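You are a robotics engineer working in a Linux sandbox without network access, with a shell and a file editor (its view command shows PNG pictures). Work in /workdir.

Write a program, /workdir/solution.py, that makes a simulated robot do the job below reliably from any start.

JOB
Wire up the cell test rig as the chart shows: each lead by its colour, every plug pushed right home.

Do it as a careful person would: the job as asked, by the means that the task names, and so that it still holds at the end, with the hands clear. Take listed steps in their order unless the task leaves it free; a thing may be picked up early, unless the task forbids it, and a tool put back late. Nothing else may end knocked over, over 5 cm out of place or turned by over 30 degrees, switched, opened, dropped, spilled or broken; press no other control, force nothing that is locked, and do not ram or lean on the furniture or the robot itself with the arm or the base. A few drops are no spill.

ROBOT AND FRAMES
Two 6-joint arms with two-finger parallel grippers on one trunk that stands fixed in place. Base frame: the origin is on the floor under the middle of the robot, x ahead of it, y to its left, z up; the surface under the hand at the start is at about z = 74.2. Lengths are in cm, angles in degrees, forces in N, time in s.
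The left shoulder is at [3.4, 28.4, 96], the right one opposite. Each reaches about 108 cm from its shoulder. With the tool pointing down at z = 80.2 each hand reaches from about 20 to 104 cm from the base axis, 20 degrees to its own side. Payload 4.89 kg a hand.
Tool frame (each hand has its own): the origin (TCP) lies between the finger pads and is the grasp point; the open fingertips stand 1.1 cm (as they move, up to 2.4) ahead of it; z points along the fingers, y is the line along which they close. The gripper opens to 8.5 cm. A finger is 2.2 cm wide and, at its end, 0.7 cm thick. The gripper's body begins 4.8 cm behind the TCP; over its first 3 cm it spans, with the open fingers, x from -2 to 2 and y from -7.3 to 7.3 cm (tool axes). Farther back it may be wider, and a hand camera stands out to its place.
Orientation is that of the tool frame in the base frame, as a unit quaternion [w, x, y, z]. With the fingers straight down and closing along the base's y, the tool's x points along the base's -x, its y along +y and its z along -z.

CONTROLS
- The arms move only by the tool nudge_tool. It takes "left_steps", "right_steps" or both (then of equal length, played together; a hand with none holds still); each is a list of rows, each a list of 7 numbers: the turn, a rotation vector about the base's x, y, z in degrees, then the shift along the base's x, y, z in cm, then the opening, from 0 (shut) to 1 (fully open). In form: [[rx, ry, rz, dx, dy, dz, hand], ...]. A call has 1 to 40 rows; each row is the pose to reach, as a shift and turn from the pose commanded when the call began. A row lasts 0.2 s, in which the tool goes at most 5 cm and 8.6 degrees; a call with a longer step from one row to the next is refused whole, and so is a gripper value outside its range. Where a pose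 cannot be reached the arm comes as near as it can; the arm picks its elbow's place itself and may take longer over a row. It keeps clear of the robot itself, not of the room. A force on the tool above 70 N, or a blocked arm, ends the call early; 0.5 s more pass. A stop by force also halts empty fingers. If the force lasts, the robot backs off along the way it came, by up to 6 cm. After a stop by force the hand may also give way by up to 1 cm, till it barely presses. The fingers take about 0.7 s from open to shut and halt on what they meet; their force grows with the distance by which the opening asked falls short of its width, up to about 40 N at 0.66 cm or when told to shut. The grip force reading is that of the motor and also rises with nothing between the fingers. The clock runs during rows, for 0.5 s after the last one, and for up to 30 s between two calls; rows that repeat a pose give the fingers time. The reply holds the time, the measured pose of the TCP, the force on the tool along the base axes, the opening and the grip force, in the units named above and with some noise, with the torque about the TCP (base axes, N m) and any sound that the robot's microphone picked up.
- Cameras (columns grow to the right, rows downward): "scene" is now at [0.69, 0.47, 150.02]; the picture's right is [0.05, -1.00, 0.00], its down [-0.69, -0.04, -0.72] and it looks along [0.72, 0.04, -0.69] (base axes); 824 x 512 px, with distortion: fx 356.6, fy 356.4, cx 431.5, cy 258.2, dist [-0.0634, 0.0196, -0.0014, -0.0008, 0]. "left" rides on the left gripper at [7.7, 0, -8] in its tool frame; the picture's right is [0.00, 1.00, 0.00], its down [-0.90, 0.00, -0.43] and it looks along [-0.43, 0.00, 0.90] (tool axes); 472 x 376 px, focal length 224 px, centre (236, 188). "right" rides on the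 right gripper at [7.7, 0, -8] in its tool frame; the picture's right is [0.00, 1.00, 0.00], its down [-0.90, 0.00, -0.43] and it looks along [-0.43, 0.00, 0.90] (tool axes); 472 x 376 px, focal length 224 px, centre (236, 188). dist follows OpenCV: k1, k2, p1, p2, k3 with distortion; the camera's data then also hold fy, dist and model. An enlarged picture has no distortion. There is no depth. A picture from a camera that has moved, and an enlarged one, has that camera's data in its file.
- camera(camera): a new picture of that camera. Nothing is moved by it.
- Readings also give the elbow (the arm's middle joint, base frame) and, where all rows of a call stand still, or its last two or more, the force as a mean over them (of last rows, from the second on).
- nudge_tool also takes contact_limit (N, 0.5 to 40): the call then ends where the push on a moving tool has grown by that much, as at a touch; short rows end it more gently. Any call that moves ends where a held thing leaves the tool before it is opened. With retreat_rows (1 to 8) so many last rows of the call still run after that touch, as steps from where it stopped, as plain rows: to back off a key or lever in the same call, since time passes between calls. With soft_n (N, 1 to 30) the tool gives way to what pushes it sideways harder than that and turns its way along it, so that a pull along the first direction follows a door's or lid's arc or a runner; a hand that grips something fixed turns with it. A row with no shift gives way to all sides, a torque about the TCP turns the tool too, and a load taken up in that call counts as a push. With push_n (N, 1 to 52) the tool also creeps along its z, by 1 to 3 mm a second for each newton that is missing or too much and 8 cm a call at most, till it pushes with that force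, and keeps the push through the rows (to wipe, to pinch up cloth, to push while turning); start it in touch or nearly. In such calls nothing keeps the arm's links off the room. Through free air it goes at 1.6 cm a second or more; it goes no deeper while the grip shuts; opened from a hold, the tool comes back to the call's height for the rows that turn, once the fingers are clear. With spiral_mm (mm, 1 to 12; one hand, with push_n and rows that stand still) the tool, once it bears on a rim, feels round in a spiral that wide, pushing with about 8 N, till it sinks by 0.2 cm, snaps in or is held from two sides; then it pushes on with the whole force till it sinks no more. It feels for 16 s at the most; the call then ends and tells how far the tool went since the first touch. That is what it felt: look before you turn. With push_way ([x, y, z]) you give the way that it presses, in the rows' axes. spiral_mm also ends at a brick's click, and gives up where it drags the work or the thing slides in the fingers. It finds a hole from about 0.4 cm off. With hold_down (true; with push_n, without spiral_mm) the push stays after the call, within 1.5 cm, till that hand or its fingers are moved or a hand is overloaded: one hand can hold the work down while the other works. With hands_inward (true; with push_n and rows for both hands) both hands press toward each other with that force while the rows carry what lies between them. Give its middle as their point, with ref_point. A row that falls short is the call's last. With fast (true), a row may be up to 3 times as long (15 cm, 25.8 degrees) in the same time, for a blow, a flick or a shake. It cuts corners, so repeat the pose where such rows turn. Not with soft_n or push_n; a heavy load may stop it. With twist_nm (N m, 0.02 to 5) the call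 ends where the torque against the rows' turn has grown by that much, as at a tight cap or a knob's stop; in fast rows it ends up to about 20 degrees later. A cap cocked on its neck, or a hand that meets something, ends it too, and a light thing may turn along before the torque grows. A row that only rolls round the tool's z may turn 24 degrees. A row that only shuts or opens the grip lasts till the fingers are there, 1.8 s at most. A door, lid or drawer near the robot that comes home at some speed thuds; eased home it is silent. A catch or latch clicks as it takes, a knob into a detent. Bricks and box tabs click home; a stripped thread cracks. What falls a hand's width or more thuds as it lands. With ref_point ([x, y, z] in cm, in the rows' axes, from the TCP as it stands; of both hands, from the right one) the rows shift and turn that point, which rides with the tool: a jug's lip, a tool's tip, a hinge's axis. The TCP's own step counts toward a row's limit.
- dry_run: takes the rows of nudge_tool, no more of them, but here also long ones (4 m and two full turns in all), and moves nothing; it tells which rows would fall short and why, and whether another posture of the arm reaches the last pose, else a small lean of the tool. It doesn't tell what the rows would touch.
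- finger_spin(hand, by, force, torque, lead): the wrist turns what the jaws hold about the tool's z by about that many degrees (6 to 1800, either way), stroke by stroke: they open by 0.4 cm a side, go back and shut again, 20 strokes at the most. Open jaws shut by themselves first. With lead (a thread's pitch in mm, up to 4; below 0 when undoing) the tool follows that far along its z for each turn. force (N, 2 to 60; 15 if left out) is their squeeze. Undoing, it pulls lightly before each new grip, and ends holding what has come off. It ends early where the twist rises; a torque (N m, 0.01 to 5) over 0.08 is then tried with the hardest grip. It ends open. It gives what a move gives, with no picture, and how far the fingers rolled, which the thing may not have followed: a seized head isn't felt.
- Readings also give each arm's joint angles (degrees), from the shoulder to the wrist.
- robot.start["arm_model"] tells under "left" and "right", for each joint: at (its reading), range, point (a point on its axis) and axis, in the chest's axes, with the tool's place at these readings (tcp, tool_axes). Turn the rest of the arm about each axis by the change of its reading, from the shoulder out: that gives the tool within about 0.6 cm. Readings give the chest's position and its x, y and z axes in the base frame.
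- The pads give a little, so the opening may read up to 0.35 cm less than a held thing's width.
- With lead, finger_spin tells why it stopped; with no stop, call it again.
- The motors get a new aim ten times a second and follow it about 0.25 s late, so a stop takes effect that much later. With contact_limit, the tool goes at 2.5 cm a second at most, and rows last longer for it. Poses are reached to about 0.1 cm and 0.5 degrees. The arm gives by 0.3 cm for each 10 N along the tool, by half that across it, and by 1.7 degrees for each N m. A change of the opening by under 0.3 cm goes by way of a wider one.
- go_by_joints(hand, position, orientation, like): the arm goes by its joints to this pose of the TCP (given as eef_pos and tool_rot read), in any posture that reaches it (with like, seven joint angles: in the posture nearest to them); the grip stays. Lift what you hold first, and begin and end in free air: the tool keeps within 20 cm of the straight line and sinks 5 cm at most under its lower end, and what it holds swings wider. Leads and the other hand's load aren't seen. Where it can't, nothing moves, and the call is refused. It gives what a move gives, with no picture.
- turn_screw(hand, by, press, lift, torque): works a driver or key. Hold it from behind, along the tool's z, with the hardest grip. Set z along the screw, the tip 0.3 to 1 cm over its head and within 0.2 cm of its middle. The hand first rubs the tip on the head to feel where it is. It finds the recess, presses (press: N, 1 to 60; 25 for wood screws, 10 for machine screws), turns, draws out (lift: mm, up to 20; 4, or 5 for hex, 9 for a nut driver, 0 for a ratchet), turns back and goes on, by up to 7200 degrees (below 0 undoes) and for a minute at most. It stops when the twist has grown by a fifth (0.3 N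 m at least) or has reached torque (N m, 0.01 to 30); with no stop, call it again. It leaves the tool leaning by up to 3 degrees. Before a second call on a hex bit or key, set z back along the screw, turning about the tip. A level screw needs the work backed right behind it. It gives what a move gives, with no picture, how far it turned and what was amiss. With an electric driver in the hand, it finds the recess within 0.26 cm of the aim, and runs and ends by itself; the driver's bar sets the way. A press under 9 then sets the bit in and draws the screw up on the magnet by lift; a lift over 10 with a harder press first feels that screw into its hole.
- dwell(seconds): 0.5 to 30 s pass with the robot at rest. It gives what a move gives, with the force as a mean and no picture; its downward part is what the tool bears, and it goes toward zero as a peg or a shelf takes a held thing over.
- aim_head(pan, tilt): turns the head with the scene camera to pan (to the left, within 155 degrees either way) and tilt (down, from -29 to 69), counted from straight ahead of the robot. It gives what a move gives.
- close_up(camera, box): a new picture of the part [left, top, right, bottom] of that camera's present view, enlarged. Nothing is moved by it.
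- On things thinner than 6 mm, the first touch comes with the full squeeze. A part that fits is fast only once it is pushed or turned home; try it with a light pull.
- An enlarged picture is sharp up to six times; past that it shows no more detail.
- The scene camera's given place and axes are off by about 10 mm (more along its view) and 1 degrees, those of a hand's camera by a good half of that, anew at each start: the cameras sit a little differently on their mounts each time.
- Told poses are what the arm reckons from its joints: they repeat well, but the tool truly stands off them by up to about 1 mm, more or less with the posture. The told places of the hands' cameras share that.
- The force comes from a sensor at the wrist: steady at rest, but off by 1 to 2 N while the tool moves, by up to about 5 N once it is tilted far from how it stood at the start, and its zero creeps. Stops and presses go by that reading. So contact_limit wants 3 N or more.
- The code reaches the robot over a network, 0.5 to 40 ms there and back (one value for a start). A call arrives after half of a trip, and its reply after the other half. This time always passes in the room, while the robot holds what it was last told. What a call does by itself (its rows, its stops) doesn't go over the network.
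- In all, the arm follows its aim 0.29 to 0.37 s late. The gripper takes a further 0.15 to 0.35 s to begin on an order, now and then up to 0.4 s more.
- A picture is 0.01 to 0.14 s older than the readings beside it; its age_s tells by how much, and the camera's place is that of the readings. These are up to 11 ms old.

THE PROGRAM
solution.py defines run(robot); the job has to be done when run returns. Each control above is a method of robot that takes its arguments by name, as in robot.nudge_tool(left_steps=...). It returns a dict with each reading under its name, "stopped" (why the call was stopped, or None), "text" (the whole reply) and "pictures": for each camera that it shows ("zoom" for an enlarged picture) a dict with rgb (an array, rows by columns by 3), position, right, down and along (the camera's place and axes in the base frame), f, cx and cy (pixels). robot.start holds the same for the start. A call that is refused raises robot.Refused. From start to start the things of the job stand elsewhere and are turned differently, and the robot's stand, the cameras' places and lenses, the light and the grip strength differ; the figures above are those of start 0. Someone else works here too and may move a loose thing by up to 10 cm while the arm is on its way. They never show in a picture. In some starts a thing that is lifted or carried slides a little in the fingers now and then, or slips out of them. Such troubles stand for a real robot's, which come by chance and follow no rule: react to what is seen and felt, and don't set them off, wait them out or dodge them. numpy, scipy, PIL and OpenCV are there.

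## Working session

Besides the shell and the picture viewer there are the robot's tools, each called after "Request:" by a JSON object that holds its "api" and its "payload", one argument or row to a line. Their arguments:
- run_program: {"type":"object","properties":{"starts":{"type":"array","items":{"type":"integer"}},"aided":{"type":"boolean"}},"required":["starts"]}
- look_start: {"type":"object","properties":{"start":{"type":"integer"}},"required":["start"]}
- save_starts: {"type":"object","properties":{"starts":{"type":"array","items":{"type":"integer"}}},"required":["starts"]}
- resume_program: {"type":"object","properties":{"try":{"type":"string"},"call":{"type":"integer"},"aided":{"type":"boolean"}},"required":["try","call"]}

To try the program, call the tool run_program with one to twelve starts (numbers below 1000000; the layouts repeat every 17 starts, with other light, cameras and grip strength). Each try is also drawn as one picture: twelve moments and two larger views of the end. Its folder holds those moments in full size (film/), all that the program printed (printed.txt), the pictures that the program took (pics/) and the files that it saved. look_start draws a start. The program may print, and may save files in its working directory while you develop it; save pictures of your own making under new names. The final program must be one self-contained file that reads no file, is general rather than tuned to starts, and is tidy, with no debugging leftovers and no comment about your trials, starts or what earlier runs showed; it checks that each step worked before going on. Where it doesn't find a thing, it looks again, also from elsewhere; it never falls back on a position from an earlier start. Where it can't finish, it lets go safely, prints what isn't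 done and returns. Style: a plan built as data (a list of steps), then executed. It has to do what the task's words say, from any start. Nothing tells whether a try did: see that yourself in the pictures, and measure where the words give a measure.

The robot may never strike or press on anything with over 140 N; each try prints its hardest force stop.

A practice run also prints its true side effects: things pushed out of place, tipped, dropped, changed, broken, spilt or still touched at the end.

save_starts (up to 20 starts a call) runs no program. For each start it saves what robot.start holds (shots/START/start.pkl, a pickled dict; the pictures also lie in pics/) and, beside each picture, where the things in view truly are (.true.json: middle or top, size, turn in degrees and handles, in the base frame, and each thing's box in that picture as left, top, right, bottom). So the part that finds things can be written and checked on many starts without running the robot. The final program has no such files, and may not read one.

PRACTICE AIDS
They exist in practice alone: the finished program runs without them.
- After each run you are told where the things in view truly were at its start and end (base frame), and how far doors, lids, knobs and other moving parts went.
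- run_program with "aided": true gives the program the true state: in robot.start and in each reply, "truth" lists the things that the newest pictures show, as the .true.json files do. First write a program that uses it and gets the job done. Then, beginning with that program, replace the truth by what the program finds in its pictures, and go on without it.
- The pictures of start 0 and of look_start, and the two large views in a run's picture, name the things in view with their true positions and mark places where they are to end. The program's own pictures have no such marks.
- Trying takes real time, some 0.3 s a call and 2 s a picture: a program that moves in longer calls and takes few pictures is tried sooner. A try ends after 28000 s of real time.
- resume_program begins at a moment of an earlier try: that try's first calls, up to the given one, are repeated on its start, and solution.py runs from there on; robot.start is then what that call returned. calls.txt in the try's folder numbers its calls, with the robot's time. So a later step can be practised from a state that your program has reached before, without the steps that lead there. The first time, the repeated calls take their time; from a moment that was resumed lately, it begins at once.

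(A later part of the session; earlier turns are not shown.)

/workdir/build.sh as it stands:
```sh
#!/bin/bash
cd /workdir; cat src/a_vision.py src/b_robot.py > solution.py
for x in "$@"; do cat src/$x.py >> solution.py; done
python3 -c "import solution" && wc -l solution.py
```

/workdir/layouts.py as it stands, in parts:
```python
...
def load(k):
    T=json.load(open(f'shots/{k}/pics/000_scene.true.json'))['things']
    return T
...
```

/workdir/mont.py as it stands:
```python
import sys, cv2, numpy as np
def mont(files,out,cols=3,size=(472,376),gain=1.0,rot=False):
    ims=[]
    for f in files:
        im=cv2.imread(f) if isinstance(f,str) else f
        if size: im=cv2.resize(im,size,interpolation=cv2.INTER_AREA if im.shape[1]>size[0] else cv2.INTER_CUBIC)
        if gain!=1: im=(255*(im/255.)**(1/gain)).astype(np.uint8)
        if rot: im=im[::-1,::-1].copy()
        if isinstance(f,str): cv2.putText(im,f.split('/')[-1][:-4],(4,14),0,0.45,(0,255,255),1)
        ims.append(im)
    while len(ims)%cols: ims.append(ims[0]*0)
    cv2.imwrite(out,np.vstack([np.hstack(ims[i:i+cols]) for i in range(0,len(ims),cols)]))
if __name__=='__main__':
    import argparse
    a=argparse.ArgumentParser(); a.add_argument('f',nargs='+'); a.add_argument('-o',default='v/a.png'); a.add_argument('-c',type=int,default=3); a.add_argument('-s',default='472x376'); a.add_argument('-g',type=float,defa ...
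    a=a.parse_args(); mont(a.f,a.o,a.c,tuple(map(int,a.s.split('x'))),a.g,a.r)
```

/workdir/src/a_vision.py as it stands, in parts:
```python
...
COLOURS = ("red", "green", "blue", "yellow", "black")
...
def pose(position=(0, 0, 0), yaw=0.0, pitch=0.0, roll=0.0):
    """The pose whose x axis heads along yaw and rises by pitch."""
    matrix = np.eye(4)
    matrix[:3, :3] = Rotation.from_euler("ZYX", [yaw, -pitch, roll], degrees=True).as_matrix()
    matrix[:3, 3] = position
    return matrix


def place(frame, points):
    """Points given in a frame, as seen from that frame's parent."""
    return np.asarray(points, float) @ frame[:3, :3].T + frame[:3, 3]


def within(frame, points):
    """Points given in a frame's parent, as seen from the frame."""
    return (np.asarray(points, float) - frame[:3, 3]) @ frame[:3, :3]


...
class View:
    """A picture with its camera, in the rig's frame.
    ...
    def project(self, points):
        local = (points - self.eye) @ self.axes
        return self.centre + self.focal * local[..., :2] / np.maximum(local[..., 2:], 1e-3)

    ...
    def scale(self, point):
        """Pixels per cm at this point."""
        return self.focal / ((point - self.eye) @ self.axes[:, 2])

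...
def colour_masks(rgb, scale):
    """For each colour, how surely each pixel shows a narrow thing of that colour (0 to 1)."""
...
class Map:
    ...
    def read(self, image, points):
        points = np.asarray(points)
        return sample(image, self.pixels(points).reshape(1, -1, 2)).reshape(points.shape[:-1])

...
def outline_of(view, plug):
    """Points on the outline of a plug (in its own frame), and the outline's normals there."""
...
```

```bash
cd /workdir && head -c 16000 runs/008_start11/printed.txt | cut -c1-230
```

```text
#48 t48 scene [-0.23 -0.55  0.11  0.21  0.15 -0.42] [84.02 1.95 74.21 y0.1 p0.0] [10]
#48 t48 left [-0.   -0.33  0.28  0.09  0.44  0.79] [84.02 1.95 74.21 y0.1 p0.0] [10, 7, 7, 8, 6, 7, 6]
#48 t48 right [ 0.15  0.56  0.03  0.05  0.31 -1.52] [84.00 1.91 74.32 y-0.0 p0.0] [10, 7, 6, 8, 6, 8, 6]
#50 t48 survey red[-8,-15,-15, -10,-22,-15] gre[-8,17,-21, -5,24,-15] blu[-1,-41,-9, 1,-33,-9] yel[-9,38,-9, -12,32,-12] bla[-12,-10,-15, -7,9,-12]
#50 t48 PLAN p:red5 p:bla9 p:bla4 p:red6 p:gre2 p:gre1 b:yel p:yel7 p:yel8 b:blu p:blu0 p:blu3
#50 t48 STEP plug red 5 [-10.40 -22.10 0.60 y-15.0 p-0.0]
#54 t57   landing [-2.8  2. ]
#56 t58   table fit [-10.34 -22.16 0.57 y-15.1 p1.6] 0.97 err [ 0.05 -0.06 -0.02] yaw -0 tilt 90
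#59 t63     l {'contact_limit': 6} [70.35, -19.31, 76.84] F [2.3, -0.4, 2.7] w 1.95 None []
#60 t64     l {'contact_limit': 8} [70.52, -19.31, 76.84] F [3.0, 0.2, 2.8] w 1.95 stopped in row 3 (left hand): the force on the tool changed  ['stopped in row 3 (left hand): the force on the tool changed by as much as was asked;
#61 t66     l {} [70.45, -19.35, 76.95] F [-0.8, 0.7, 5.8] w 0.23 None []
plug red: the fingers do not hold the red plug
#62 t68     l {} [70.45, -19.34, 76.97] F [1.8, 0.1, 0.3] w 2.48 None []
#65 t73 survey red[-8,-15,-15, -10,-22,-15] gre[-8,17,-21, -5,24,-15] blu[-1,-41,-9, 1,-33,-9] yel[-9,38,-9, -12,32,-12] bla[-12,-10,-15, -7,9,-12]
#65 t73 PLAN p:red5 p:bla9 p:bla4 p:red6 p:gre2 p:gre1 b:yel p:yel7 p:yel8 b:blu p:blu0 p:blu3
#65 t73 STEP plug red 5 [-9.90 -22.30 0.60 y-15.0 p-0.0]
#69 t80   landing [-2.8  2. ]
#71 t82   table fit [-10.06 -22.29 0.70 y-16.5 p0.3] 0.92 err [-0.07  0.    0.11] yaw -1 tilt 90
#74 t87     l {'contact_limit': 6} [70.68, -19.44, 76.98] F [0.9, 0.2, 0.6] w 2.01 None []
#75 t88     l {'contact_limit': 8} [73.09, -20.07, 76.89] F [1.0, 0.6, 0.3] w 2.01 None []
#76 t90     l {} [73.09, -20.07, 76.88] F [0.9, 0.3, -0.2] w 1.45 None []
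#80 t96   held [0.39 -0.03 -2.15 y-0.2 p-14.8] -> [0.37 -0.06 -2.13 y0.3 p-16.3] [1.0] err [-0.07 -0.08  0.13] yaw -0 tilt 90
#82 t100     l {'contact_limit': 7} [80.92, 1.97, 80.67] F [-5.1, 1.5, 1.8] w 1.45 None []
#83 t101     l {'push_n': 20} [81.39, 1.95, 80.69] F [-6.6, 2.3, 1.8] w 1.45 None ['heard: snap']
#84 t102     l {} [81.39, 1.95, 80.69] F [1.1, 0.3, 0.6] w 2.51 None []
#87 t106   gap red 5 0.17 [1.0, 0.92, 1.0, 0.68, 1.0, 1.0] err [-0.   -0.05  0.01] yaw 0 tilt 91
#90 t110 survey red[-8,-13,-30] gre[-8,17,-21, -5,24,-15] blu[-1,-41,-9, 1,-33,-9] yel[-9,38,-9, -12,32,-12] bla[-12,-10,-21, -7,9,-12]
#90 t110 PLAN p:red6 p:bla9 p:bla4 p:gre2 p:gre1 b:yel p:yel7 p:yel8 b:blu p:blu0 p:blu3
#90 t110 STEP plug red 6 [-8.00 -13.30 0.60 y-30.0 p-0.0]
#94 t118   landing [-0.35  2.5 ]
#96 t119   table fit [-8.01 -13.30 0.69 y-30.2 p0.9] 0.88 err [-0.08 -0.06  0.22] yaw 180 tilt 90
#99 t124     r {'contact_limit': 6} [75.13, -10.89, 77.14] F [-0.2, 0.7, 0.5] w 2.48 None []
#100 t125     r {} [75.13, -10.89, 77.15] F [0.1, 0.3, 0.5] w 1.45 None []
#104 t130   held [0.38 0.01 -2.32 y-0.1 p-14.9] -> [0.36 -0.07 -2.32 y-0.2 p-17.3] [1.0] err [-0.07 -0.05  0.18] yaw -179 tilt 89
#106 t134     r {'contact_limit': 7} [80.87, -4.97, 80.93] F [0.2, 0.7, 0.5] w 1.45 stopped in row 8 (right hand): the force on the tool changed ['stopped in row 8 (right hand): the force on the tool changed by as much as was aske
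#107 t135     r {'push_n': 20} [81.45, -4.97, 80.92] F [-11.6, -1.6, 1.5] w 1.45 None ['heard: snap']
#108 t137     r {} [81.45, -4.97, 80.93] F [-0.5, 0.7, 0.2] w 2.51 None []
#111 t140   gap red 6 0.07 [1.0, 0.73, 1.0, 1.0, 1.0, 1.0] err [-0.02 -0.09  0.22] yaw 178 tilt 91
#114 t145 survey gre[-8,17,-21, -5,24,-15] blu[-1,-41,-9, 1,-33,-9] yel[-9,38,-9, -12,32,-15] bla[-12,-10,-15, -7,9,-12]
#114 t145 STEP plug black 9 [-11.60 -9.70 0.60 y-21.0 p-0.0]
#118 t151   landing [-0.35  2.5 ]
#120 t153   table fit [-11.86 -9.61 0.72 y-15.5 p-0.7] 0.87 err [-0.01 -0.04  0.24] yaw 0 tilt 90
#123 t157     r {'contact_limit': 6} [71.26, -7.46, 77.1] F [-0.7, 0.5, 0.3] w 2.51 None []
#124 t158     r {} [71.26, -7.46, 77.1] F [-0.1, 0.2, 0.4] w 1.45 None []
#128 t164   held [0.38 0.01 -2.21 y-0.0 p-14.9] -> [0.33 -0.09 -2.21 y0.3 p-15.6] [1.0] err [-0.17 -0.08  0.18] yaw 0 tilt 91
#130 t167     r {'contact_limit': 7} [80.96, -20.0, 80.86] F [1.3, 1.1, -0.1] w 1.45 stopped in row 8 (right hand): the force on the tool changed ['stopped in row 8 (right hand): the force on the tool changed by as much as was ask
#131 t168     r {'push_n': 20} [81.45, -20.0, 80.88] F [-13.7, -0.6, 2.6] w 1.45 None ['heard: snap']
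#132 t170     r {} [81.45, -20.0, 80.89] F [-0.5, 1.0, 0.3] w 2.51 None []
#135 t173   gap black 9 0.08 [1.0, 0.71, 1.0, 0.98, 1.0, 0.99] err [-0.04 -0.09  0.22] yaw 0 tilt 91
#138 t178 survey gre[-8,17,-21, -5,24,-15] blu[-1,-41,-9, 1,-33,-9] yel[-9,38,-9, -12,32,-12] bla[-7,9,30]
#138 t178 PLAN p:bla4 p:gre2 p:gre1 b:yel p:yel7 p:yel8 b:blu p:blu0 p:blu3
#138 t178 STEP plug black 4 [-7.30 8.60 0.60 y30.0 p0.0]
#142 t184   landing [-0.35  2.5 ]
#144 t186   table fit [-7.19 8.60 0.67 y28.5 p1.1] 0.86 err [-0.05 -0.09  0.08] yaw -0 tilt 90
#147 t190     l {'contact_limit': 6} [75.93, 10.02, 76.94] F [0.8, -0.8, -0.1] w 2.51 None []
#148 t192     l {} [75.93, 10.02, 76.94] F [0.8, -0.7, 0.1] w 1.45 None []
#152 t197   held [0.40 0.04 -2.27 y0.3 p-15.3] -> [0.40 -0.02 -2.25 y1.4 p-17.4] [1.0] err [-0.03 -0.04  0.02] yaw -0 tilt 89
#154 t200     l {'contact_limit': 7} [80.91, 5.98, 80.76] F [-5.8, 1.6, 0.5] w 1.45 None []
#155 t201     l {'push_n': 20} [81.36, 5.97, 80.76] F [-7.6, 1.2, 0.2] w 1.45 None ['heard: snap']
#156 t204     l {} [81.36, 5.97, 80.76] F [0.9, 0.4, 0.0] w 2.51 None []
#159 t207   gap black 4 0.18 [1.0, 0.7, 1.0, 0.4, 1.0, 1.0] err [-0.02 -0.05  0.01] yaw 0 tilt 91
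#162 t212 survey gre[-8,17,-21, -5,24,-15] blu[-1,-41,-9, 1,-33,-9] yel[-9,38,-9, -12,32,-12]
#162 t212 STEP plug green 2 [-8.30 16.90 0.60 y-21.0 p-0.0]
#166 t217   landing [-0.35  2.5 ]
#168 t219   table fit [-8.32 16.95 0.68 y-21.9 p0.3] 0.93 err [0.02 0.04 0.09] yaw 0 tilt 90
#171 t223     l {'contact_limit': 6} [74.82, 19.28, 76.96] F [1.5, 0.1, 1.0] w 2.51 None []
#172 t225     l {} [74.82, 19.27, 76.96] F [1.1, 0.3, 0.6] w 1.45 None []
#176 t230   held [0.35 -0.03 -2.24 y-0.4 p-15.1] -> [0.35 -0.05 -2.24 y-0.5 p-16.8] [1.0] err [-0.04 -0.09  0.08] yaw -0 tilt 90
#178 t233     l {'contact_limit': 7} [80.93, 13.99, 80.75] F [-4.7, 1.2, 0.3] w 1.45 None []
#179 t234     l {'push_n': 20} [81.3, 13.98, 80.77] F [-7.0, 1.2, 1.4] w 1.45 None []
#180 t236     l {} [81.3, 13.98, 80.78] F [1.5, 0.0, -0.2] w 2.51 None []
#183 t240   gap green 2 0.24 [1.0, 0.95, 1.0, 0.91, 1.0, 0.99] err [ 0.02 -0.05  0.01] yaw 0 tilt 91
#185 t244     l {'contact_limit': 5} [81.01, 13.97, 80.75] F [0.9, 0.2, 0.3] w 2.51 None []
#186 t245     l {} [81.01, 13.98, 80.75] F [1.3, 0.7, 0.2] w 1.45 None []
#187 t246     l {'push_n': 20} [81.31, 13.94, 80.79] F [-21.4, 2.2, 4.2] w 1.45 None ['heard: snap']
#188 t248     l {} [81.3, 13.94, 80.79] F [1.2, 0.3, -0.5] w 2.51 None []
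#191 t251   gap green 2 0.04 [1.0, 0.72, 1.0, 0.94, 0.99, 0.99] err [ 0.01 -0.05  0.01] yaw 0 tilt 91
#194 t256 survey gre[-5,24,9] blu[-1,-41,-9, 1,-33,-9] yel[-9,38,-9, -12,32,-12]
#194 t256 PLAN p:gre1 b:yel p:yel7 p:yel8 b:blu p:blu0 p:blu3
#194 t256 STEP plug green 1 [-5.20 24.00 0.60 y9.0 p0.0]
#198 t262   landing [-0.35  2.5 ]
#200 t263   table fit [-5.23 23.98 0.65 y8.8 p0.6] 0.95 err [ 0.   -0.06  0.06] yaw -0 tilt 90
#203 t267     l {'contact_limit': 6} [77.8, 25.79, 76.87] F [1.2, -0.1, 0.9] w 2.51 None []
#204 t268     l {} [77.8, 25.78, 76.88] F [1.2, 0.2, 0.9] w 1.45 None []
#208 t274   held [0.40 0.00 -2.20 y-0.0 p-14.6] -> [0.36 -0.04 -2.19 y0.7 p-15.9] [1.0] err [-0.02 -0.01 -0.01] yaw -0 tilt 90
#210 t277     l {'contact_limit': 7} [80.95, 20.97, 80.7] F [-5.8, 0.9, 1.0] w 1.45 None []
#211 t278     l {'push_n': 20} [81.3, 20.97, 80.74] F [-6.8, 0.8, 0.9] w 1.45 None []
#212 t280     l {} [81.3, 20.97, 80.74] F [0.8, 0.2, -0.1] w 2.51 None []
#215 t284   gap green 1 0.22 [1.0, 0.85, 1.0, 0.67, 1.0, 0.99] err [ 0.02 -0.05  0.01] yaw 0 tilt 90
#217 t288     l {'contact_limit': 5} [81.05, 20.94, 80.75] F [1.4, -0.1, 0.2] w 2.51 None []
#218 t289     l {} [81.04, 20.93, 80.76] F [1.1, -0.2, 0.1] w 1.45 None []
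#219 t290     l {'push_n': 20} [81.32, 20.96, 80.78] F [-18.1, 1.8, 2.8] w 1.45 None ['heard: snap']
#220 t292     l {} [81.32, 20.97, 80.79] F [1.3, 0.4, -0.3] w 2.51 None []
#223 t295   gap green 1 -0.0 [1.0, 0.88, 1.0, 0.92, 1.0, 0.99] err [-0.05 -0.05  0.01] yaw 0 tilt 90
#226 t299 survey blu[-1,-41,-9, 1,-33,-9] yel[-9,38,-9, -12,32,-12]
#226 t299 STEP bring yellow None None
#230 t304   landing [-0.35  2.5 ]
#232 t306   table fit [-11.67 31.76 0.46 y-13.6 p1.7] 0.93 err [ 0.05 -0.04 -0.12] yaw 0 tilt 90
#235 t310     l {'contact_limit': 6} [71.29, 33.96, 76.84] F [0.7, 0.6, 3.5] w 2.51 None []
#236 t311     l {} [71.25, 33.89, 76.85] F [0.0, -1.9, 4.4] w 1.45 None []
#241 t325     l {'contact_limit': 4} [58.37, -17.93, 77.0] F [0.9, 1.0, 1.8] w 1.29 None []
#242 t326     l {} [58.38, -17.9, 76.89] F [1.0, 0.9, 0.3] w 2.57 None []
#246 t332 survey blu[-1,-41,-9, 1,-33,-9] yel[-25,-21,-54, -25,11,66]
#246 t332 PLAN p:yel8 p:yel7 b:blu p:blu0 p:blu3
#246 t332 STEP plug yellow 8 [-25.20 -20.70 0.60 y-54.0 p-0.0]
#250 t338   landing [-0.35  2.5 ]
#252 t339   table fit [-25.08 -20.72 0.55 y-52.2 p1.5] 0.9 err [ 0.01 -0.13  0.08] yaw 1 tilt 90
#255 t343     r {'contact_limit': 6} [58.32, -18.04, 76.88] F [-0.2, 0.2, 1.3] w 2.51 None []
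#256 t345     r {} [58.32, -18.03, 76.89] F [-0.1, 0.5, 0.9] w 1.45 None []
#260 t350   held [0.38 0.01 -2.21 y0.5 p-14.7] -> [0.33 -0.09 -2.21 y-0.4 p-17.0] [1.0] err [ 0.03 -0.09  0.04] yaw -0 tilt 89
#262 t354     r {'contact_limit': 7} [80.98, -16.03, 80.75] F [-5.6, 0.4, 0.0] w 1.45 None []
#263 t355     r {'push_n': 20} [81.34, -16.02, 80.76] F [-8.6, 0.0, -0.2] w 1.45 None []
#264 t357     r {} [81.34, -16.02, 80.77] F [-0.4, 0.0, 0.3] w 2.51 None []
#267 t360   gap yellow 8 0.26 [1.0, 0.43, 1.0, 0.89, 0.96, 0.96] err [-0.02 -0.09  0.12] yaw 0 tilt 90
#269 t364     r {'contact_limit': 5} [80.98, -16.07, 80.85] F [-0.4, 0.0, 0.7] w 2.51 None []
#270 t365     r {} [80.97, -16.09, 80.84] F [-0.7, -0.2, 0.6] w 1.45 None []
#271 t366     r {'push_n': 20} [81.28, -16.02, 80.85] F [-16.4, -0.5, 2.6] w 1.45 None ['heard: snap']
#272 t368     r {} [81.28, -16.02, 80.86] F [0.2, 1.3, 0.8] w 2.51 None []
#275 t371   gap yellow 8 -0.0 [1.0, 0.91, 0.98, 0.97, 0.97, 0.97] err [ 0.05 -0.09  0.12] yaw 0 tilt 90
#278 t376 survey blu[-1,-41,-9, 1,-33,-9] yel[-23,5,105]
#278 t376 PLAN p:yel7 b:blu p:blu0 p:blu3
#278 t376 STEP plug yellow 7 [-23.20 5.30 0.60 y105.0 p0.0]
#282 t383   landing [-0.35  2.5 ]
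#284 t384   table fit [-23.17 5.36 0.63 y105.5 p1.8] 0.85 err [-0.01 -0.08  0.15] yaw -1 tilt 90
#287 t388     r {'contact_limit': 6} [61.09, 6.3, 76.92] F [-0.2, -0.5, 0.6] w 2.51 None []
#288 t390     r {} [61.09, 6.3, 76.93] F [-0.3, -0.5, 1.1] w 1.45 None []
#292 t397   held [0.39 -0.01 -2.19 y0.0 p-15.0] -> [0.46 -0.06 -2.21 y0.7 p-18.1] [0.96] err [-0.02 -0.08  0.12] yaw -0 tilt 88
#294 t401     r {'contact_limit': 7} [80.86, -8.98, 80.75] F [-1.0, 0.5, 0.4] w 1.45 stopped in row 8 (right hand): the force on the tool changed ['stopped in row 8 (right hand): the force on the tool changed by as much as was ask
#295 t402     r {'push_n': 20} [81.24, -9.0, 80.76] F [-8.1, -0.2, 2.2] w 1.45 None []
#296 t404     r {} [81.24, -9.0, 80.76] F [-0.7, 0.5, 0.8] w 2.51 None []
#299 t407   gap yellow 7 0.2 [0.97, 0.92, 0.97, 0.65, 0.97, 0.99] err [-0.05 -0.09  0.12] yaw 0 tilt 91
#302 t412 survey blu[-1,-41,-9, 1,-33,-9]
#302 t412 STEP bring blue None None
#306 t418   landing [-0.35  2.5 ]
#308 t419   table fit [-0.56 -40.76 0.55 y-9.9 p-0.4] 0.87 err [-0.03 -0.08  0.07] yaw 0 tilt 89
#311 t424     r {'contact_limit': 6} [82.5, -38.74, 76.85] F [-0.1, 0.8, 0.2] w 2.51 None []
#312 t425     r {} [82.5, -38.74, 76.86] F [-0.2, 0.7, 0.6] w 1.45 None []
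#317 t441     r {'contact_limit': 4} [58.34, 22.76, 77.06] F [-0.1, 0.1, 1.0] w 1.29 None []
#318 t442     r {} [58.34, 22.77, 77.06] F [0.0, 0.4, 0.8] w 2.57 None []
#322 t449 survey blu[-25,22,48, -27,-13,-93]
#322 t449 PLAN p:blu0 p:blu3
#322 t449 STEP plug blue 0 [-25.50 21.80 0.60 y48.0 p0.0]
#326 t454   landing [-0.35  2.5 ]
#328 t455   table fit [-25.50 21.79 0.64 y48.1 p1.0] 0.9 err [-0.01 -0.08  0.06] yaw 0 tilt 90
#331 t460     l {'contact_limit': 6} [57.86, 23.04, 76.92] F [1.4, -0.2, 0.0] w 2.57 None []
#332 t461     l {} [57.86, 23.05, 76.91] F [0.8, -0.2, 0.2] w 1.45 None []
#336 t467   held [0.31 -0.02 -2.23 y0.2 p-14.8] -> [0.33 -0.03 -2.20 y0.4 p-17.0] [1.0] err [ 0.02 -0.03  0.02] yaw -2 tilt 89
#338 t470     l {'contact_limit': 7} [80.96, 24.97, 80.72] F [-5.0, 1.0, 0.3] w 1.45 None []
#339 t471     l {'push_n': 20} [81.35, 24.99, 80.73] F [-6.8, 1.2, 1.4] w 1.45 None []
#340 t473     l {} [81.35, 25.0, 80.74] F [1.4, 0.4, 0.6] w 2.51 None []
#343 t476   gap blue 0 0.19 [1.0, 0.76, 1.0, 0.66, 1.0, 1.0] err [-0.05 -0.05  0.01] yaw 2 tilt 91
#346 t480 survey blu[-24,-3,-114]
#346 t480 PLAN p:blu3
#346 t480 STEP plug blue 3 [-24.40 -3.00 0.60 y-114.0 p-0.0]
#350 t487   landing [-0.35  2.5 ]
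#352 t488   table fit [-24.47 -3.15 0.66 y-115.1 p-0.1] 0.92 err [0.09 0.04 0.07] yaw 180 tilt 90
#355 t493     l {'contact_limit': 6} [60.0, -0.37, 76.9] F [-0.6, 1.5, 0.3] w 2.51 None []
#356 t494     l {} [60.01, -0.37, 76.91] F [-0.4, 1.7, 0.1] w 1.45 None []
plug blue: the fingers do not hold the blue plug
#358 t497     l {} [59.94, -0.42, 83.71] F [0.0, 1.4, 0.3] w 2.48 None []
#361 t502 survey blu[-24,-2,-111]
#361 t502 PLAN p:blu3
#361 t502 STEP plug blue 3 [-23.80 -2.40 0.60 y-111.0 p-0.0]
#365 t509   landing [-0.35  2.5 ]
#367 t510   table fit [-23.83 -2.40 0.67 y-112.2 p3.4] 0.95 err [ 0.03 -0.02 -0.01] yaw 180 tilt 92
#370 t515     l {'contact_limit': 6} [60.59, 0.53, 76.87] F [-0.1, 1.3, 0.1] w 2.48 None []
#371 t516     l {} [60.59, 0.53, 76.87] F [-0.2, 1.1, -0.3] w 1.45 None []
#375 t524   held [0.41 0.02 -2.23 y-0.0 p-14.8] -> [0.00 -0.00 -2.15 y-0.0 p-13.9] [0.95] err [-0.33 -0.1   0.29] yaw -178 tilt 96
#377 t527     l {'contact_limit': 7} [80.95, 9.88, 80.84] F [1.1, 0.5, -1.2] w 1.29 stopped in row 7 (left hand): the force on the tool changed  ['stopped in row 7 (left hand): the force on the tool changed by as much as was asked
#378 t528     l {'push_n': 20} [81.18, 9.88, 80.86] F [-19.9, 1.3, 5.6] w 1.29 None []
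#379 t530     l {} [81.17, 9.89, 80.75] F [0.9, 0.9, 0.7] w 2.57 None []
#382 t533   gap blue 3 0.57 [0.67, 0.67, 0.67, 0.67, 0.62, 0.67] err [-0.12 -0.05  0.11] yaw -180 tilt 92
#384 t537     l {'contact_limit': 5} [80.66, 9.95, 80.82] F [0.6, 0.4, 0.3] w 2.57 None []
#385 t538     l {} [80.66, 9.9, 80.84] F [1.7, -2.1, 1.0] w 1.32 None []
#386 t539     l {'push_n': 20} [81.19, 9.91, 80.87] F [-11.6, -0.9, 3.0] w 1.32 None ['heard: snap']
#387 t541     l {} [81.18, 9.91, 80.87] F [0.8, 0.4, -0.1] w 2.48 None []
#390 t544   gap blue 3 0.03 [0.75, 0.73, 0.7, 0.73, 0.69, 0.69] err [ 0.02 -0.05  0.11] yaw -180 tilt 91
#393 t549 survey 
#395 t554   gap blue 0 0.21 [1.0, 0.73, 1.0, 0.72, 1.0, 1.0] err [-0.07 -0.05  0.01] yaw 1 tilt 91
#397 t558     l {'contact_limit': 5} [80.98, 24.94, 80.77] F [1.6, 1.1, 0.7] w 2.48 None []
#398 t560     l {} [80.97, 24.94, 80.76] F [1.6, 0.7, 0.6] w 1.45 None []
#399 t561     l {'push_n': 20} [81.21, 24.97, 80.78] F [-21.5, 3.0, 4.3] w 1.45 None ['heard: snap']
#400 t562     l {} [81.32, 24.98, 80.78] F [0.8, 0.3, -0.4] w 2.51 None []
#403 t566   gap blue 0 0.04 [1.0, 0.96, 1.0, 0.95, 0.99, 0.98] err [-0.01 -0.05  0.01] yaw 1 tilt 91
#405 t568   gap green 1 -0.01 [0.83, 0.8, 0.83, 0.78, 0.8, 0.76] err [-0.05 -0.05  0.01] yaw 0 tilt 90
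#407 t570   gap green 2 0.02 [1.0, 0.77, 1.0, 0.98, 1.0, 0.98] err [ 0.03 -0.0
```

View /workdir/runs/008_start11/film.png

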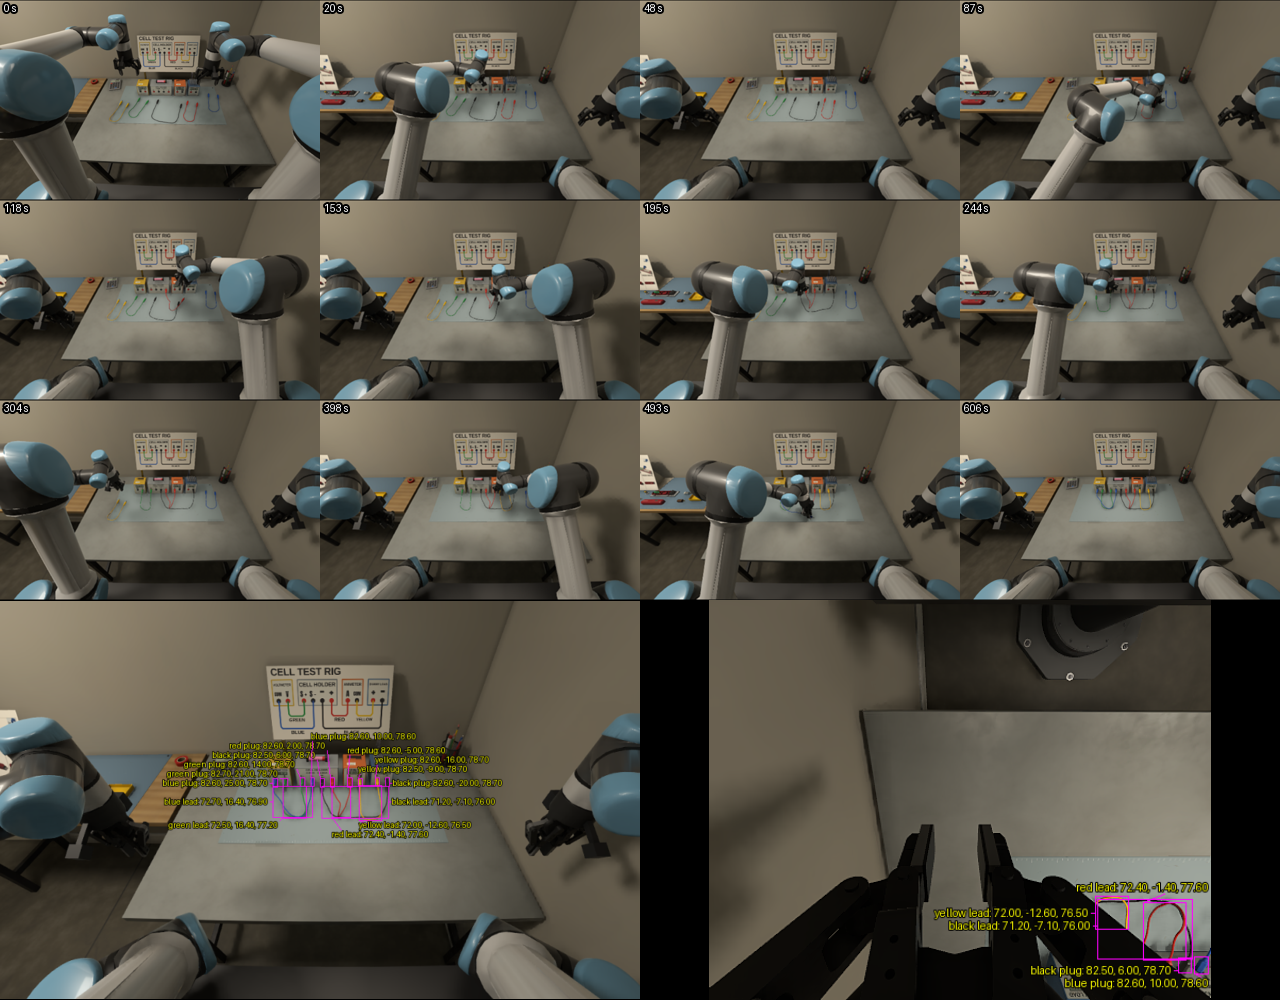

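```bash
cd /workdir
cat > rl.py <<'E'
import sys,glob,json,pickle,numpy as np,cv2,os
exec(open('/workdir/src/a_vision.py').read()+open('/workdir/src/b_robot.py').read())
from mont import mont
np.set_printoptions(precision=2,suppress=True,linewidth=190)
PAL={'red':(0,0,255),'green':(0,200,0),'blue':(255,80,0),'yellow':(0,220,220),'black':(255,255,255)}
class Run:
    def __init__(s,d):
        s.d=glob.glob('/workdir/runs/'+d)[0] if not d.startswith('/') else d
        s.log=pickle.load(open(s.d+'/log.pkl','rb'))
        s.cal={l[2]:l[3] for l in s.log if l[1]=='cal'}
        s.calls={l[0]:l for l in s.log if l[1] in('nudge_tool','camera','close_up','dry_run','aim_head','dwell')}
    def pic(s,n):
        f=glob.glob(s.d+'/pics/%03d_*.png'%n)[0]
        p={k:(np.array(v) if isinstance(v,list) else v) for k,v in json.load(open(f[:-4]+'.json')).items()}
        p['rgb']=cv2.imread(f)[...,::-1].copy(); p['call']=n; return p
    def view(s,n): return View(s.pic(n),*s.cal[s.calls[n][2]['camera']])
    def truth(s,n,colour):
        rig=s.cal[s.calls[n][2]['camera']][1]
        return [(within(pose([round(rig[0,3]),round(rig[1,3]),74.2]),t['centre']),t.get('yaw'),t.get('tilt')) for t in s.calls[n][3].get('truth',[]) if t['name']==colour+' plug']
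def bgr(v,g=1.5): return (255*(v.rgb[...,::-1]/255.)**(1/g)).astype(np.uint8).copy()
def overlay(view,plug,g=1.5):
    im=bgr(view,g)
    if plug is not None:
        for p in view.project(place(plug,outline_of(view,plug)[0]))[::2]: cv2.circle(im,tuple(np.round(p*16).astype(int).tolist()),10,(255,255,0),-1,cv2.LINE_AA,4)
    return im[::-1,::-1].copy()
def drawm(masks): return np.clip(sum(masks[c][...,None]*np.array(PAL[c]) for c in COLOURS),0,255).astype(np.uint8)[::-1,::-1].copy()
E
ls runs/008_start11/pics | head -30 | tr '\n' ' '; cat runs/008_start11/pics/054*.json; python3 - <<'E'
from rl import *
r=Run('008_start11')
for n in (60,357,): print(r.calls[n][3]['text'])
ims=[]
v=r.view(54); ims+=[overlay(v,None),drawm(colour_masks(v.rgb,v.scale(np.array([-10,-22,.6]))))]
for n in (56,80,375,382,411,367):
    f=[l for l in r.log if l[1]=='fit' and l[0]==n]
    ims.append(overlay(r.view(n),max(f,key=lambda l:l[3][1])[3][0]))
mont(ims,'v/a.png',4)
E
```

```text
000_left.json 000_left.png 000_right.json 000_right.png 000_scene.json 000_scene.png 005_scene.json 005_scene.png 006_zoom.json 006_zoom.png 007_zoom.json 007_zoom.png 009_left.json 009_left.png 013_left.json 013_left.png 016_left.json 016_left.png 019_left.json 019_left.png 023_left.json 023_left.png 026_left.json 026_left.png 029_left.json 029_left.png 033_right.json 033_right.png 037_right.json 037_right.png time_s: 64.3
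left_eef_pos: [70.52, -19.31, 76.84]
left_tool_rot: [0.145, 0.131, 0.981, -0.019]
left_force: [3.0, 0.2, 2.8]
left_moment: [-0.08, 0.21, 0.01]
left_width: 1.95
left_grip_force: 0.0
left_joint angles: [36.5, 62.3, 0.0, 55.8, 133.8, 96.1, 20.6]
left_elbow: [35.8, 19.0, 115.71]
right_eef_pos: [33.93, -45.0, 101.96]
right_tool_rot: [0.001, -0.003, 1.0, -0.003]
right_force: [0.6, 0.3, 0.2]
right_moment: [-0.03, 0.08, -0.02]
right_width: 8.51
right_grip_force: 0.1
right_joint angles: [-34.4, -34.8, 0.0, 131.8, 97.2, 90.2, -34.8]
right_elbow: [-13.62, -27.71, 130.9]
left joints allow a turn about the tool's z of: [190.0, -150.0]
chest position: [-0.01, 0.01, 96.0]
chest axes: [[1.0, 0.0, 0.0001], [0.0, 1.0, 0.0], [-0.0001, 0.0, 1.0]]
head pan, tilt: [-0.1, 44.9]
stopped in row 3 (left hand): the force on the tool changed by as much as was asked; the commanded pose now lies on the row's line, as far along as the tool got
time_s: 496.0
left_eef_pos: [59.94, -0.42, 83.71]
left_tool_rot: [0.067, 0.837, 0.533, -0.109]
left_force: [0.0, 1.1, 0.0]
left_moment: [-0.14, -0.02, 0.0]
left_width: 0.0
left_grip_force: 23.8
left_joint angles: [21.6, 35.5, 0.0, 91.0, 125.4, 75.3, -93.5]
left_elbow: [28.7, 32.31, 130.58]
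right_eef_pos: [33.94, -45.02, 102.0]
right_tool_rot: [0.001, -0.002, 1.0, -0.001]
right_force: [0.1, 0.4, 0.5]
right_moment: [-0.06, -0.02, -0.03]
right_width: 2.57
right_grip_force: 0.0
right_joint angles: [-34.6, -34.9, 0.0, 131.7, 97.0, 90.0, -34.8]
right_elbow: [-13.61, -27.59, 130.89]
left joints allow a turn about the tool's z of: [80.0, -260.0]
chest position: [0.0, -0.0, 95.99]
chest axes: [[1.0, 0.0, 0.0], [0.0, 1.0, 0.0], [0.0, 0.0, 1.0]]
head pan, tilt: [-0.1, 44.9]cat: 'runs/008_start11/pics/054*.json': No such file or directory
Traceback (most recent call last):
  File "<stdin>", line 5, in <module>
  File "/workdir/rl.py", line 16, in view
    def view(s,n): return View(s.pic(n),*s.cal[s.calls[n][2]['camera']])
                               ~~~~~^^^
  File "/workdir/rl.py", line 13, in pic
    f=glob.glob(s.d+'/pics/%03d_*.png'%n)[0]
      ~~~~~~~~~~~~~~~~~~~~~~~~~~~~~~~~~~~^^^
IndexError: list index out of range
```

View /workdir/v/a.png

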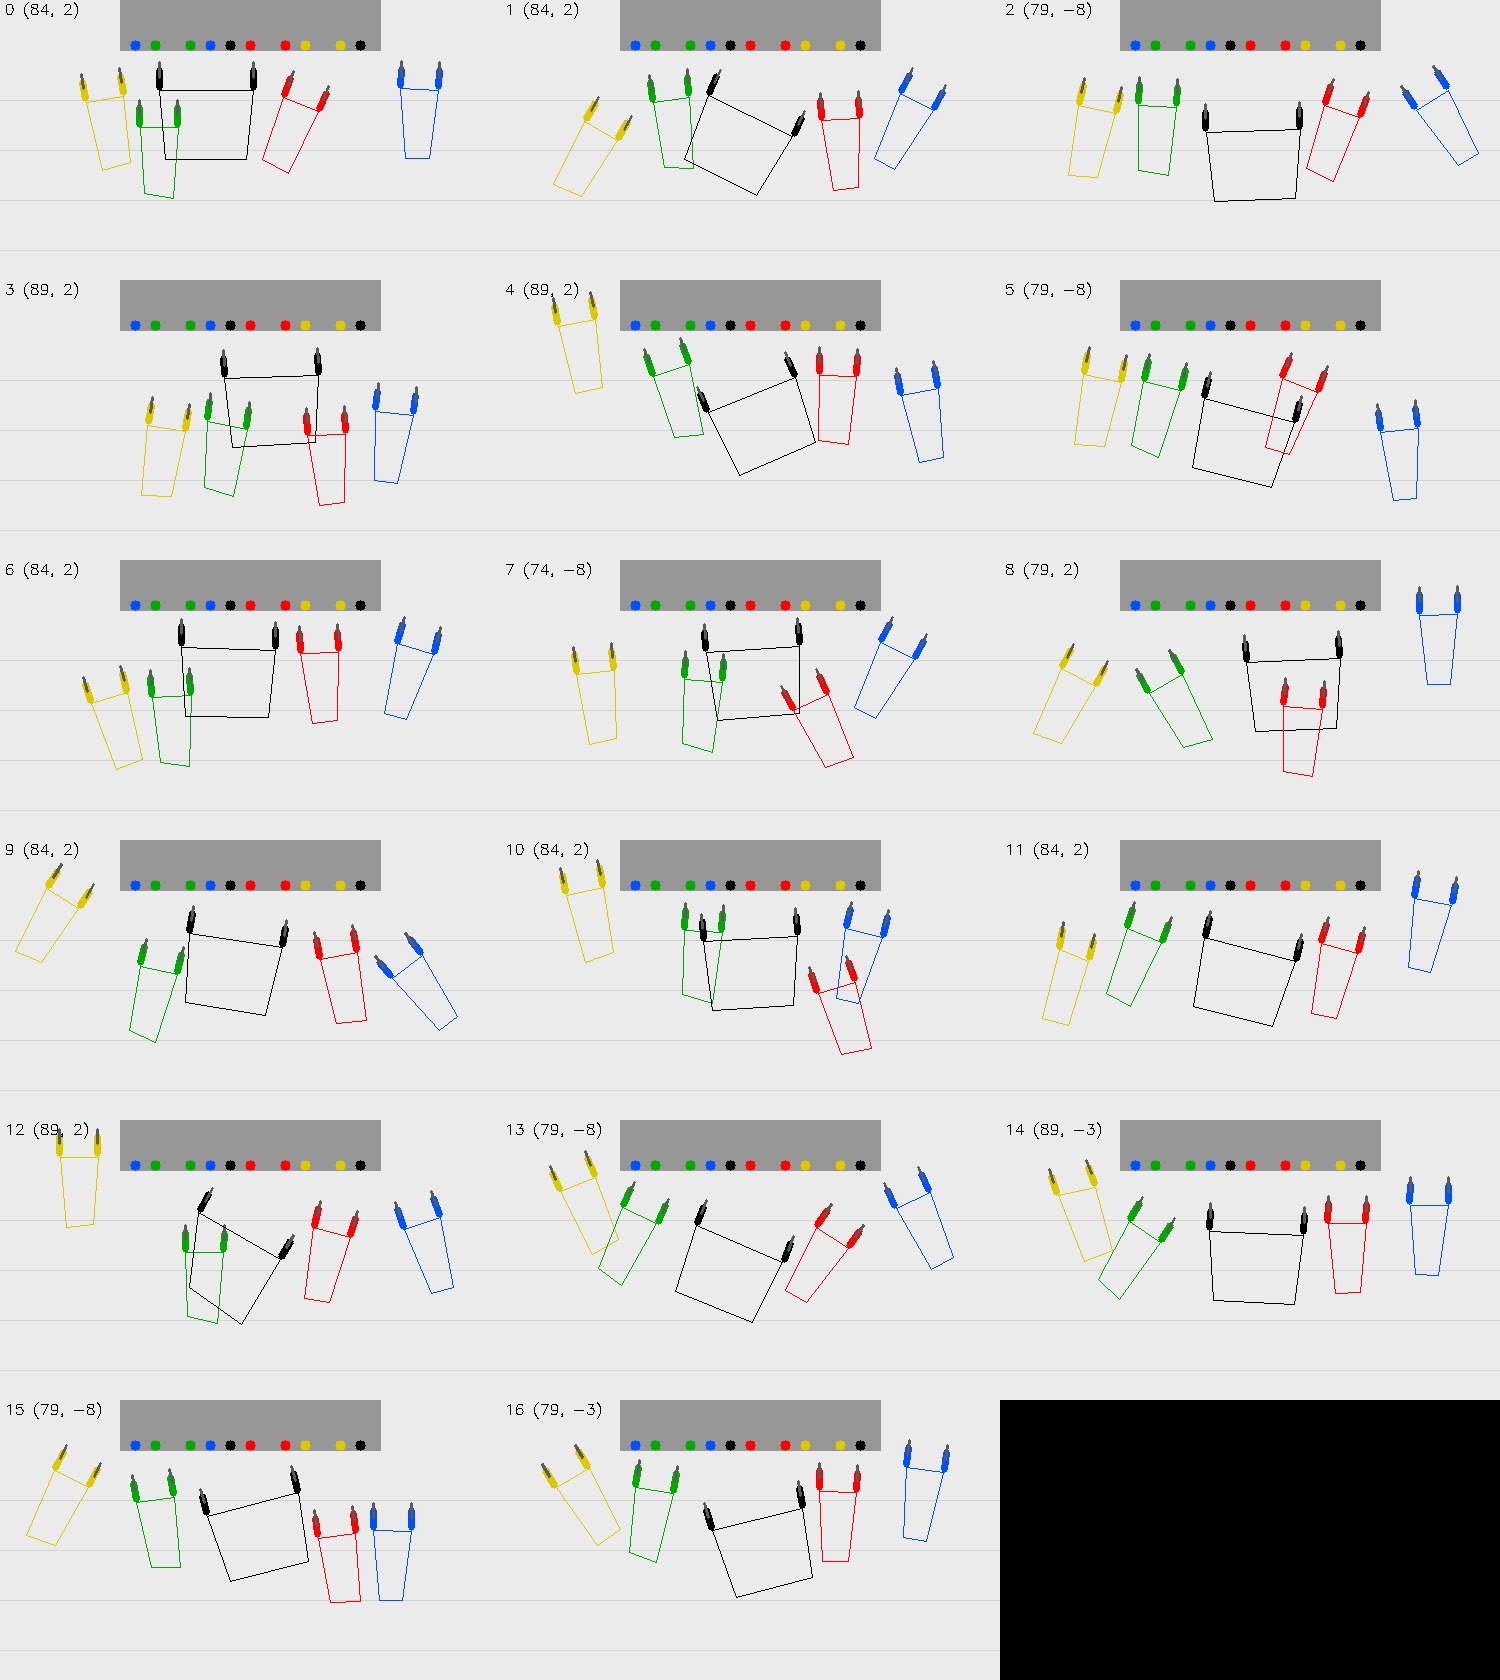

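```bash
cd /workdir && rm v/a.png; sed -i "s|'/pics/%03d_\*.png'%n)|'/pics/%03d_*.png'%(n+1))|" rl.py && python3 - <<'E'
from rl import *
r=Run('008_start11')
ims=[]
v=r.view(54); ims+=[overlay(v,None),drawm(colour_masks(v.rgb,v.scale(np.array([-10,-22,.6]))))]
for n in (56,80,375,382,411,352):
    f=[l for l in r.log if l[1]=='fit' and l[0]==n]
    ims.append(overlay(r.view(n),max(f,key=lambda l:l[3][1])[3][0]))
mont(ims,'v/a.png',4,(378,300)); print('ok')
E
```

```text
Traceback (most recent call last):
  File "<stdin>", line 4, in <module>
  File "/workdir/rl.py", line 16, in view
    def view(s,n): return View(s.pic(n),*s.cal[s.calls[n][2]['camera']])
                               ~~~~~^^^
  File "/workdir/rl.py", line 13, in pic
    f=glob.glob(s.d+'/pics/%03d_*.png'%(n+1))[0]
      ~~~~~~~~~~~~~~~~~~~~~~~~~~~~~~~~~~~~~~~^^^
IndexError: list index out of range
```

```bash
cd /workdir && ls runs/008_start11/pics/*.png | xargs -n1 basename | tr '\n' ' '; echo; grep -E "camera|close_up" runs/008_start11/calls.txt | cut -d' ' -f1 | tr '\n' ' '; du -sh runs/008_start11; df -h . | tail -1
```

```text
000_left.png 000_right.png 000_scene.png 005_scene.png 006_zoom.png 007_zoom.png 009_left.png 013_left.png 016_left.png 019_left.png 023_left.png 026_left.png 029_left.png 033_right.png 037_right.png 040_right.png 043_right.png 047_right.png 050_right.png 053_right.png 056_zoom.png 057_zoom.png 062_zoom.png 064_zoom.png 074_zoom.png 075_zoom.png 080_zoom.png 082_zoom.png 093_zoom.png 101_zoom.png 104_zoom.png 105_zoom.png 110_zoom.png 112_zoom.png 121_zoom.png 129_zoom.png 132_zoom.png 133_zoom.png 137_zoom.png 140_zoom.png 149_zoom.png 157_zoom.png 159_zoom.png 160_zoom.png 165_zoom.png 167_zoom.png 176_zoom.png 184_zoom.png 186_zoom.png 187_zoom.png 191_zoom.png 194_zoom.png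 202_zoom.png 210_zoom.png 219_zoom.png 221_zoom.png 222_zoom.png 227_zoom.png 229_zoom.png 238_zoom.png 245_zoom.png 254_zoom.png 256_zoom.png 257_zoom.png 262_zoom.png 264_zoom.png 278_zoom.png 279_zoom.png 283_zoom.png 286_zoom.png 294_zoom.png 302_zoom.png 310_zoom.png 312_zoom.png 313_zoom.png 318_zoom.png 320_zoom.png 328_zoom.png 336_zoom.png 338_zoom.png 339_zoom.png 343_zoom.png 345_zoom.png 360_zoom.png 361_zoom.png 365_zoom.png 367_zoom.png 375_zoom.png 383_zoom.png 385_zoom.png 386_zoom.png 390_zoom.png 392_zoom.png 401_zoom.png 402_zoom.png 406_zoom.png 408_zoom.png 417_zoom.png 424_zoom.png 432_zoom.png 434_zoom.png 435_zoom.png 438_zoom.png 446_zoom.png 448_zoom.png 450_zoom.png 452_zoom.png 454_zoom.png 456_zoom.png 465_zoom.png 468_zoom.png 470_zoom.png 472_zoom.png 474_zoom.png 
4 5 6 8 11 14 17 20 23 26 29 32 35 38 41 44 47 49 50 54 56 64 65 69 71 80 87 89 90 94 96 104 111 113 114 118 120 128 135 137 138 142 144 152 159 161 162 166 168 176 183 191 193 194 198 200 208 215 223 225 226 230 232 245 246 250 252 260 267 275 277 278 282 284 292 299 301 302 306 308 321 322 326 328 336 343 345 346 350 352 360 361 365 367 375 382 390 392 393 395 403 405 407 409 411 413 421 424 426 428 430 41M	runs/008_start11
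/dev/vda        252G  1.7G   80G   3% /
```

```bash
cd /workdir && python3 - <<'E'
s=open('rl.py').read()
s=s.replace("f=glob.glob(s.d+'/pics/%03d_*.png'%(n+1))[0]","f=sorted(glob.glob(s.d+'/pics/*.png'),key=lambda f:int(os.path.basename(f).split('_')[0]))[3:][[k for k,l in s.calls.items() if l[1] in('camera','close_up')].index(n)]")
open('rl.py','w').write(s)
E
python3 - <<'E'
from rl import *
r=Run('008_start11')
print({k:v for k,v in r.pic(54).items() if k!='rgb'})
ims=[]
v=r.view(54); ims+=[overlay(v,None),drawm(colour_masks(v.rgb,v.scale(np.array([-10,-22,.6]))))]
for n in (56,80,375,382,411,352):
    f=[l for l in r.log if l[1]=='fit' and l[0]==n]
    ims.append(overlay(r.view(n),max(f,key=lambda l:l[3][1])[3][0]))
mont(ims,'v/a.png',4,(378,300)); print('ok')
E
```

```text
{'position': array([ 63.55, -17.46,  96.99]), 'right': array([ 0.25,  0.97, -0.  ]), 'down': array([ 0.74, -0.19,  0.65]), 'along': array([ 0.62, -0.16, -0.76]), 'f': 733.1, 'cx': 239.3, 'cy': 438.1, 'age_s': 0.045, 'call': 54}
ok
```

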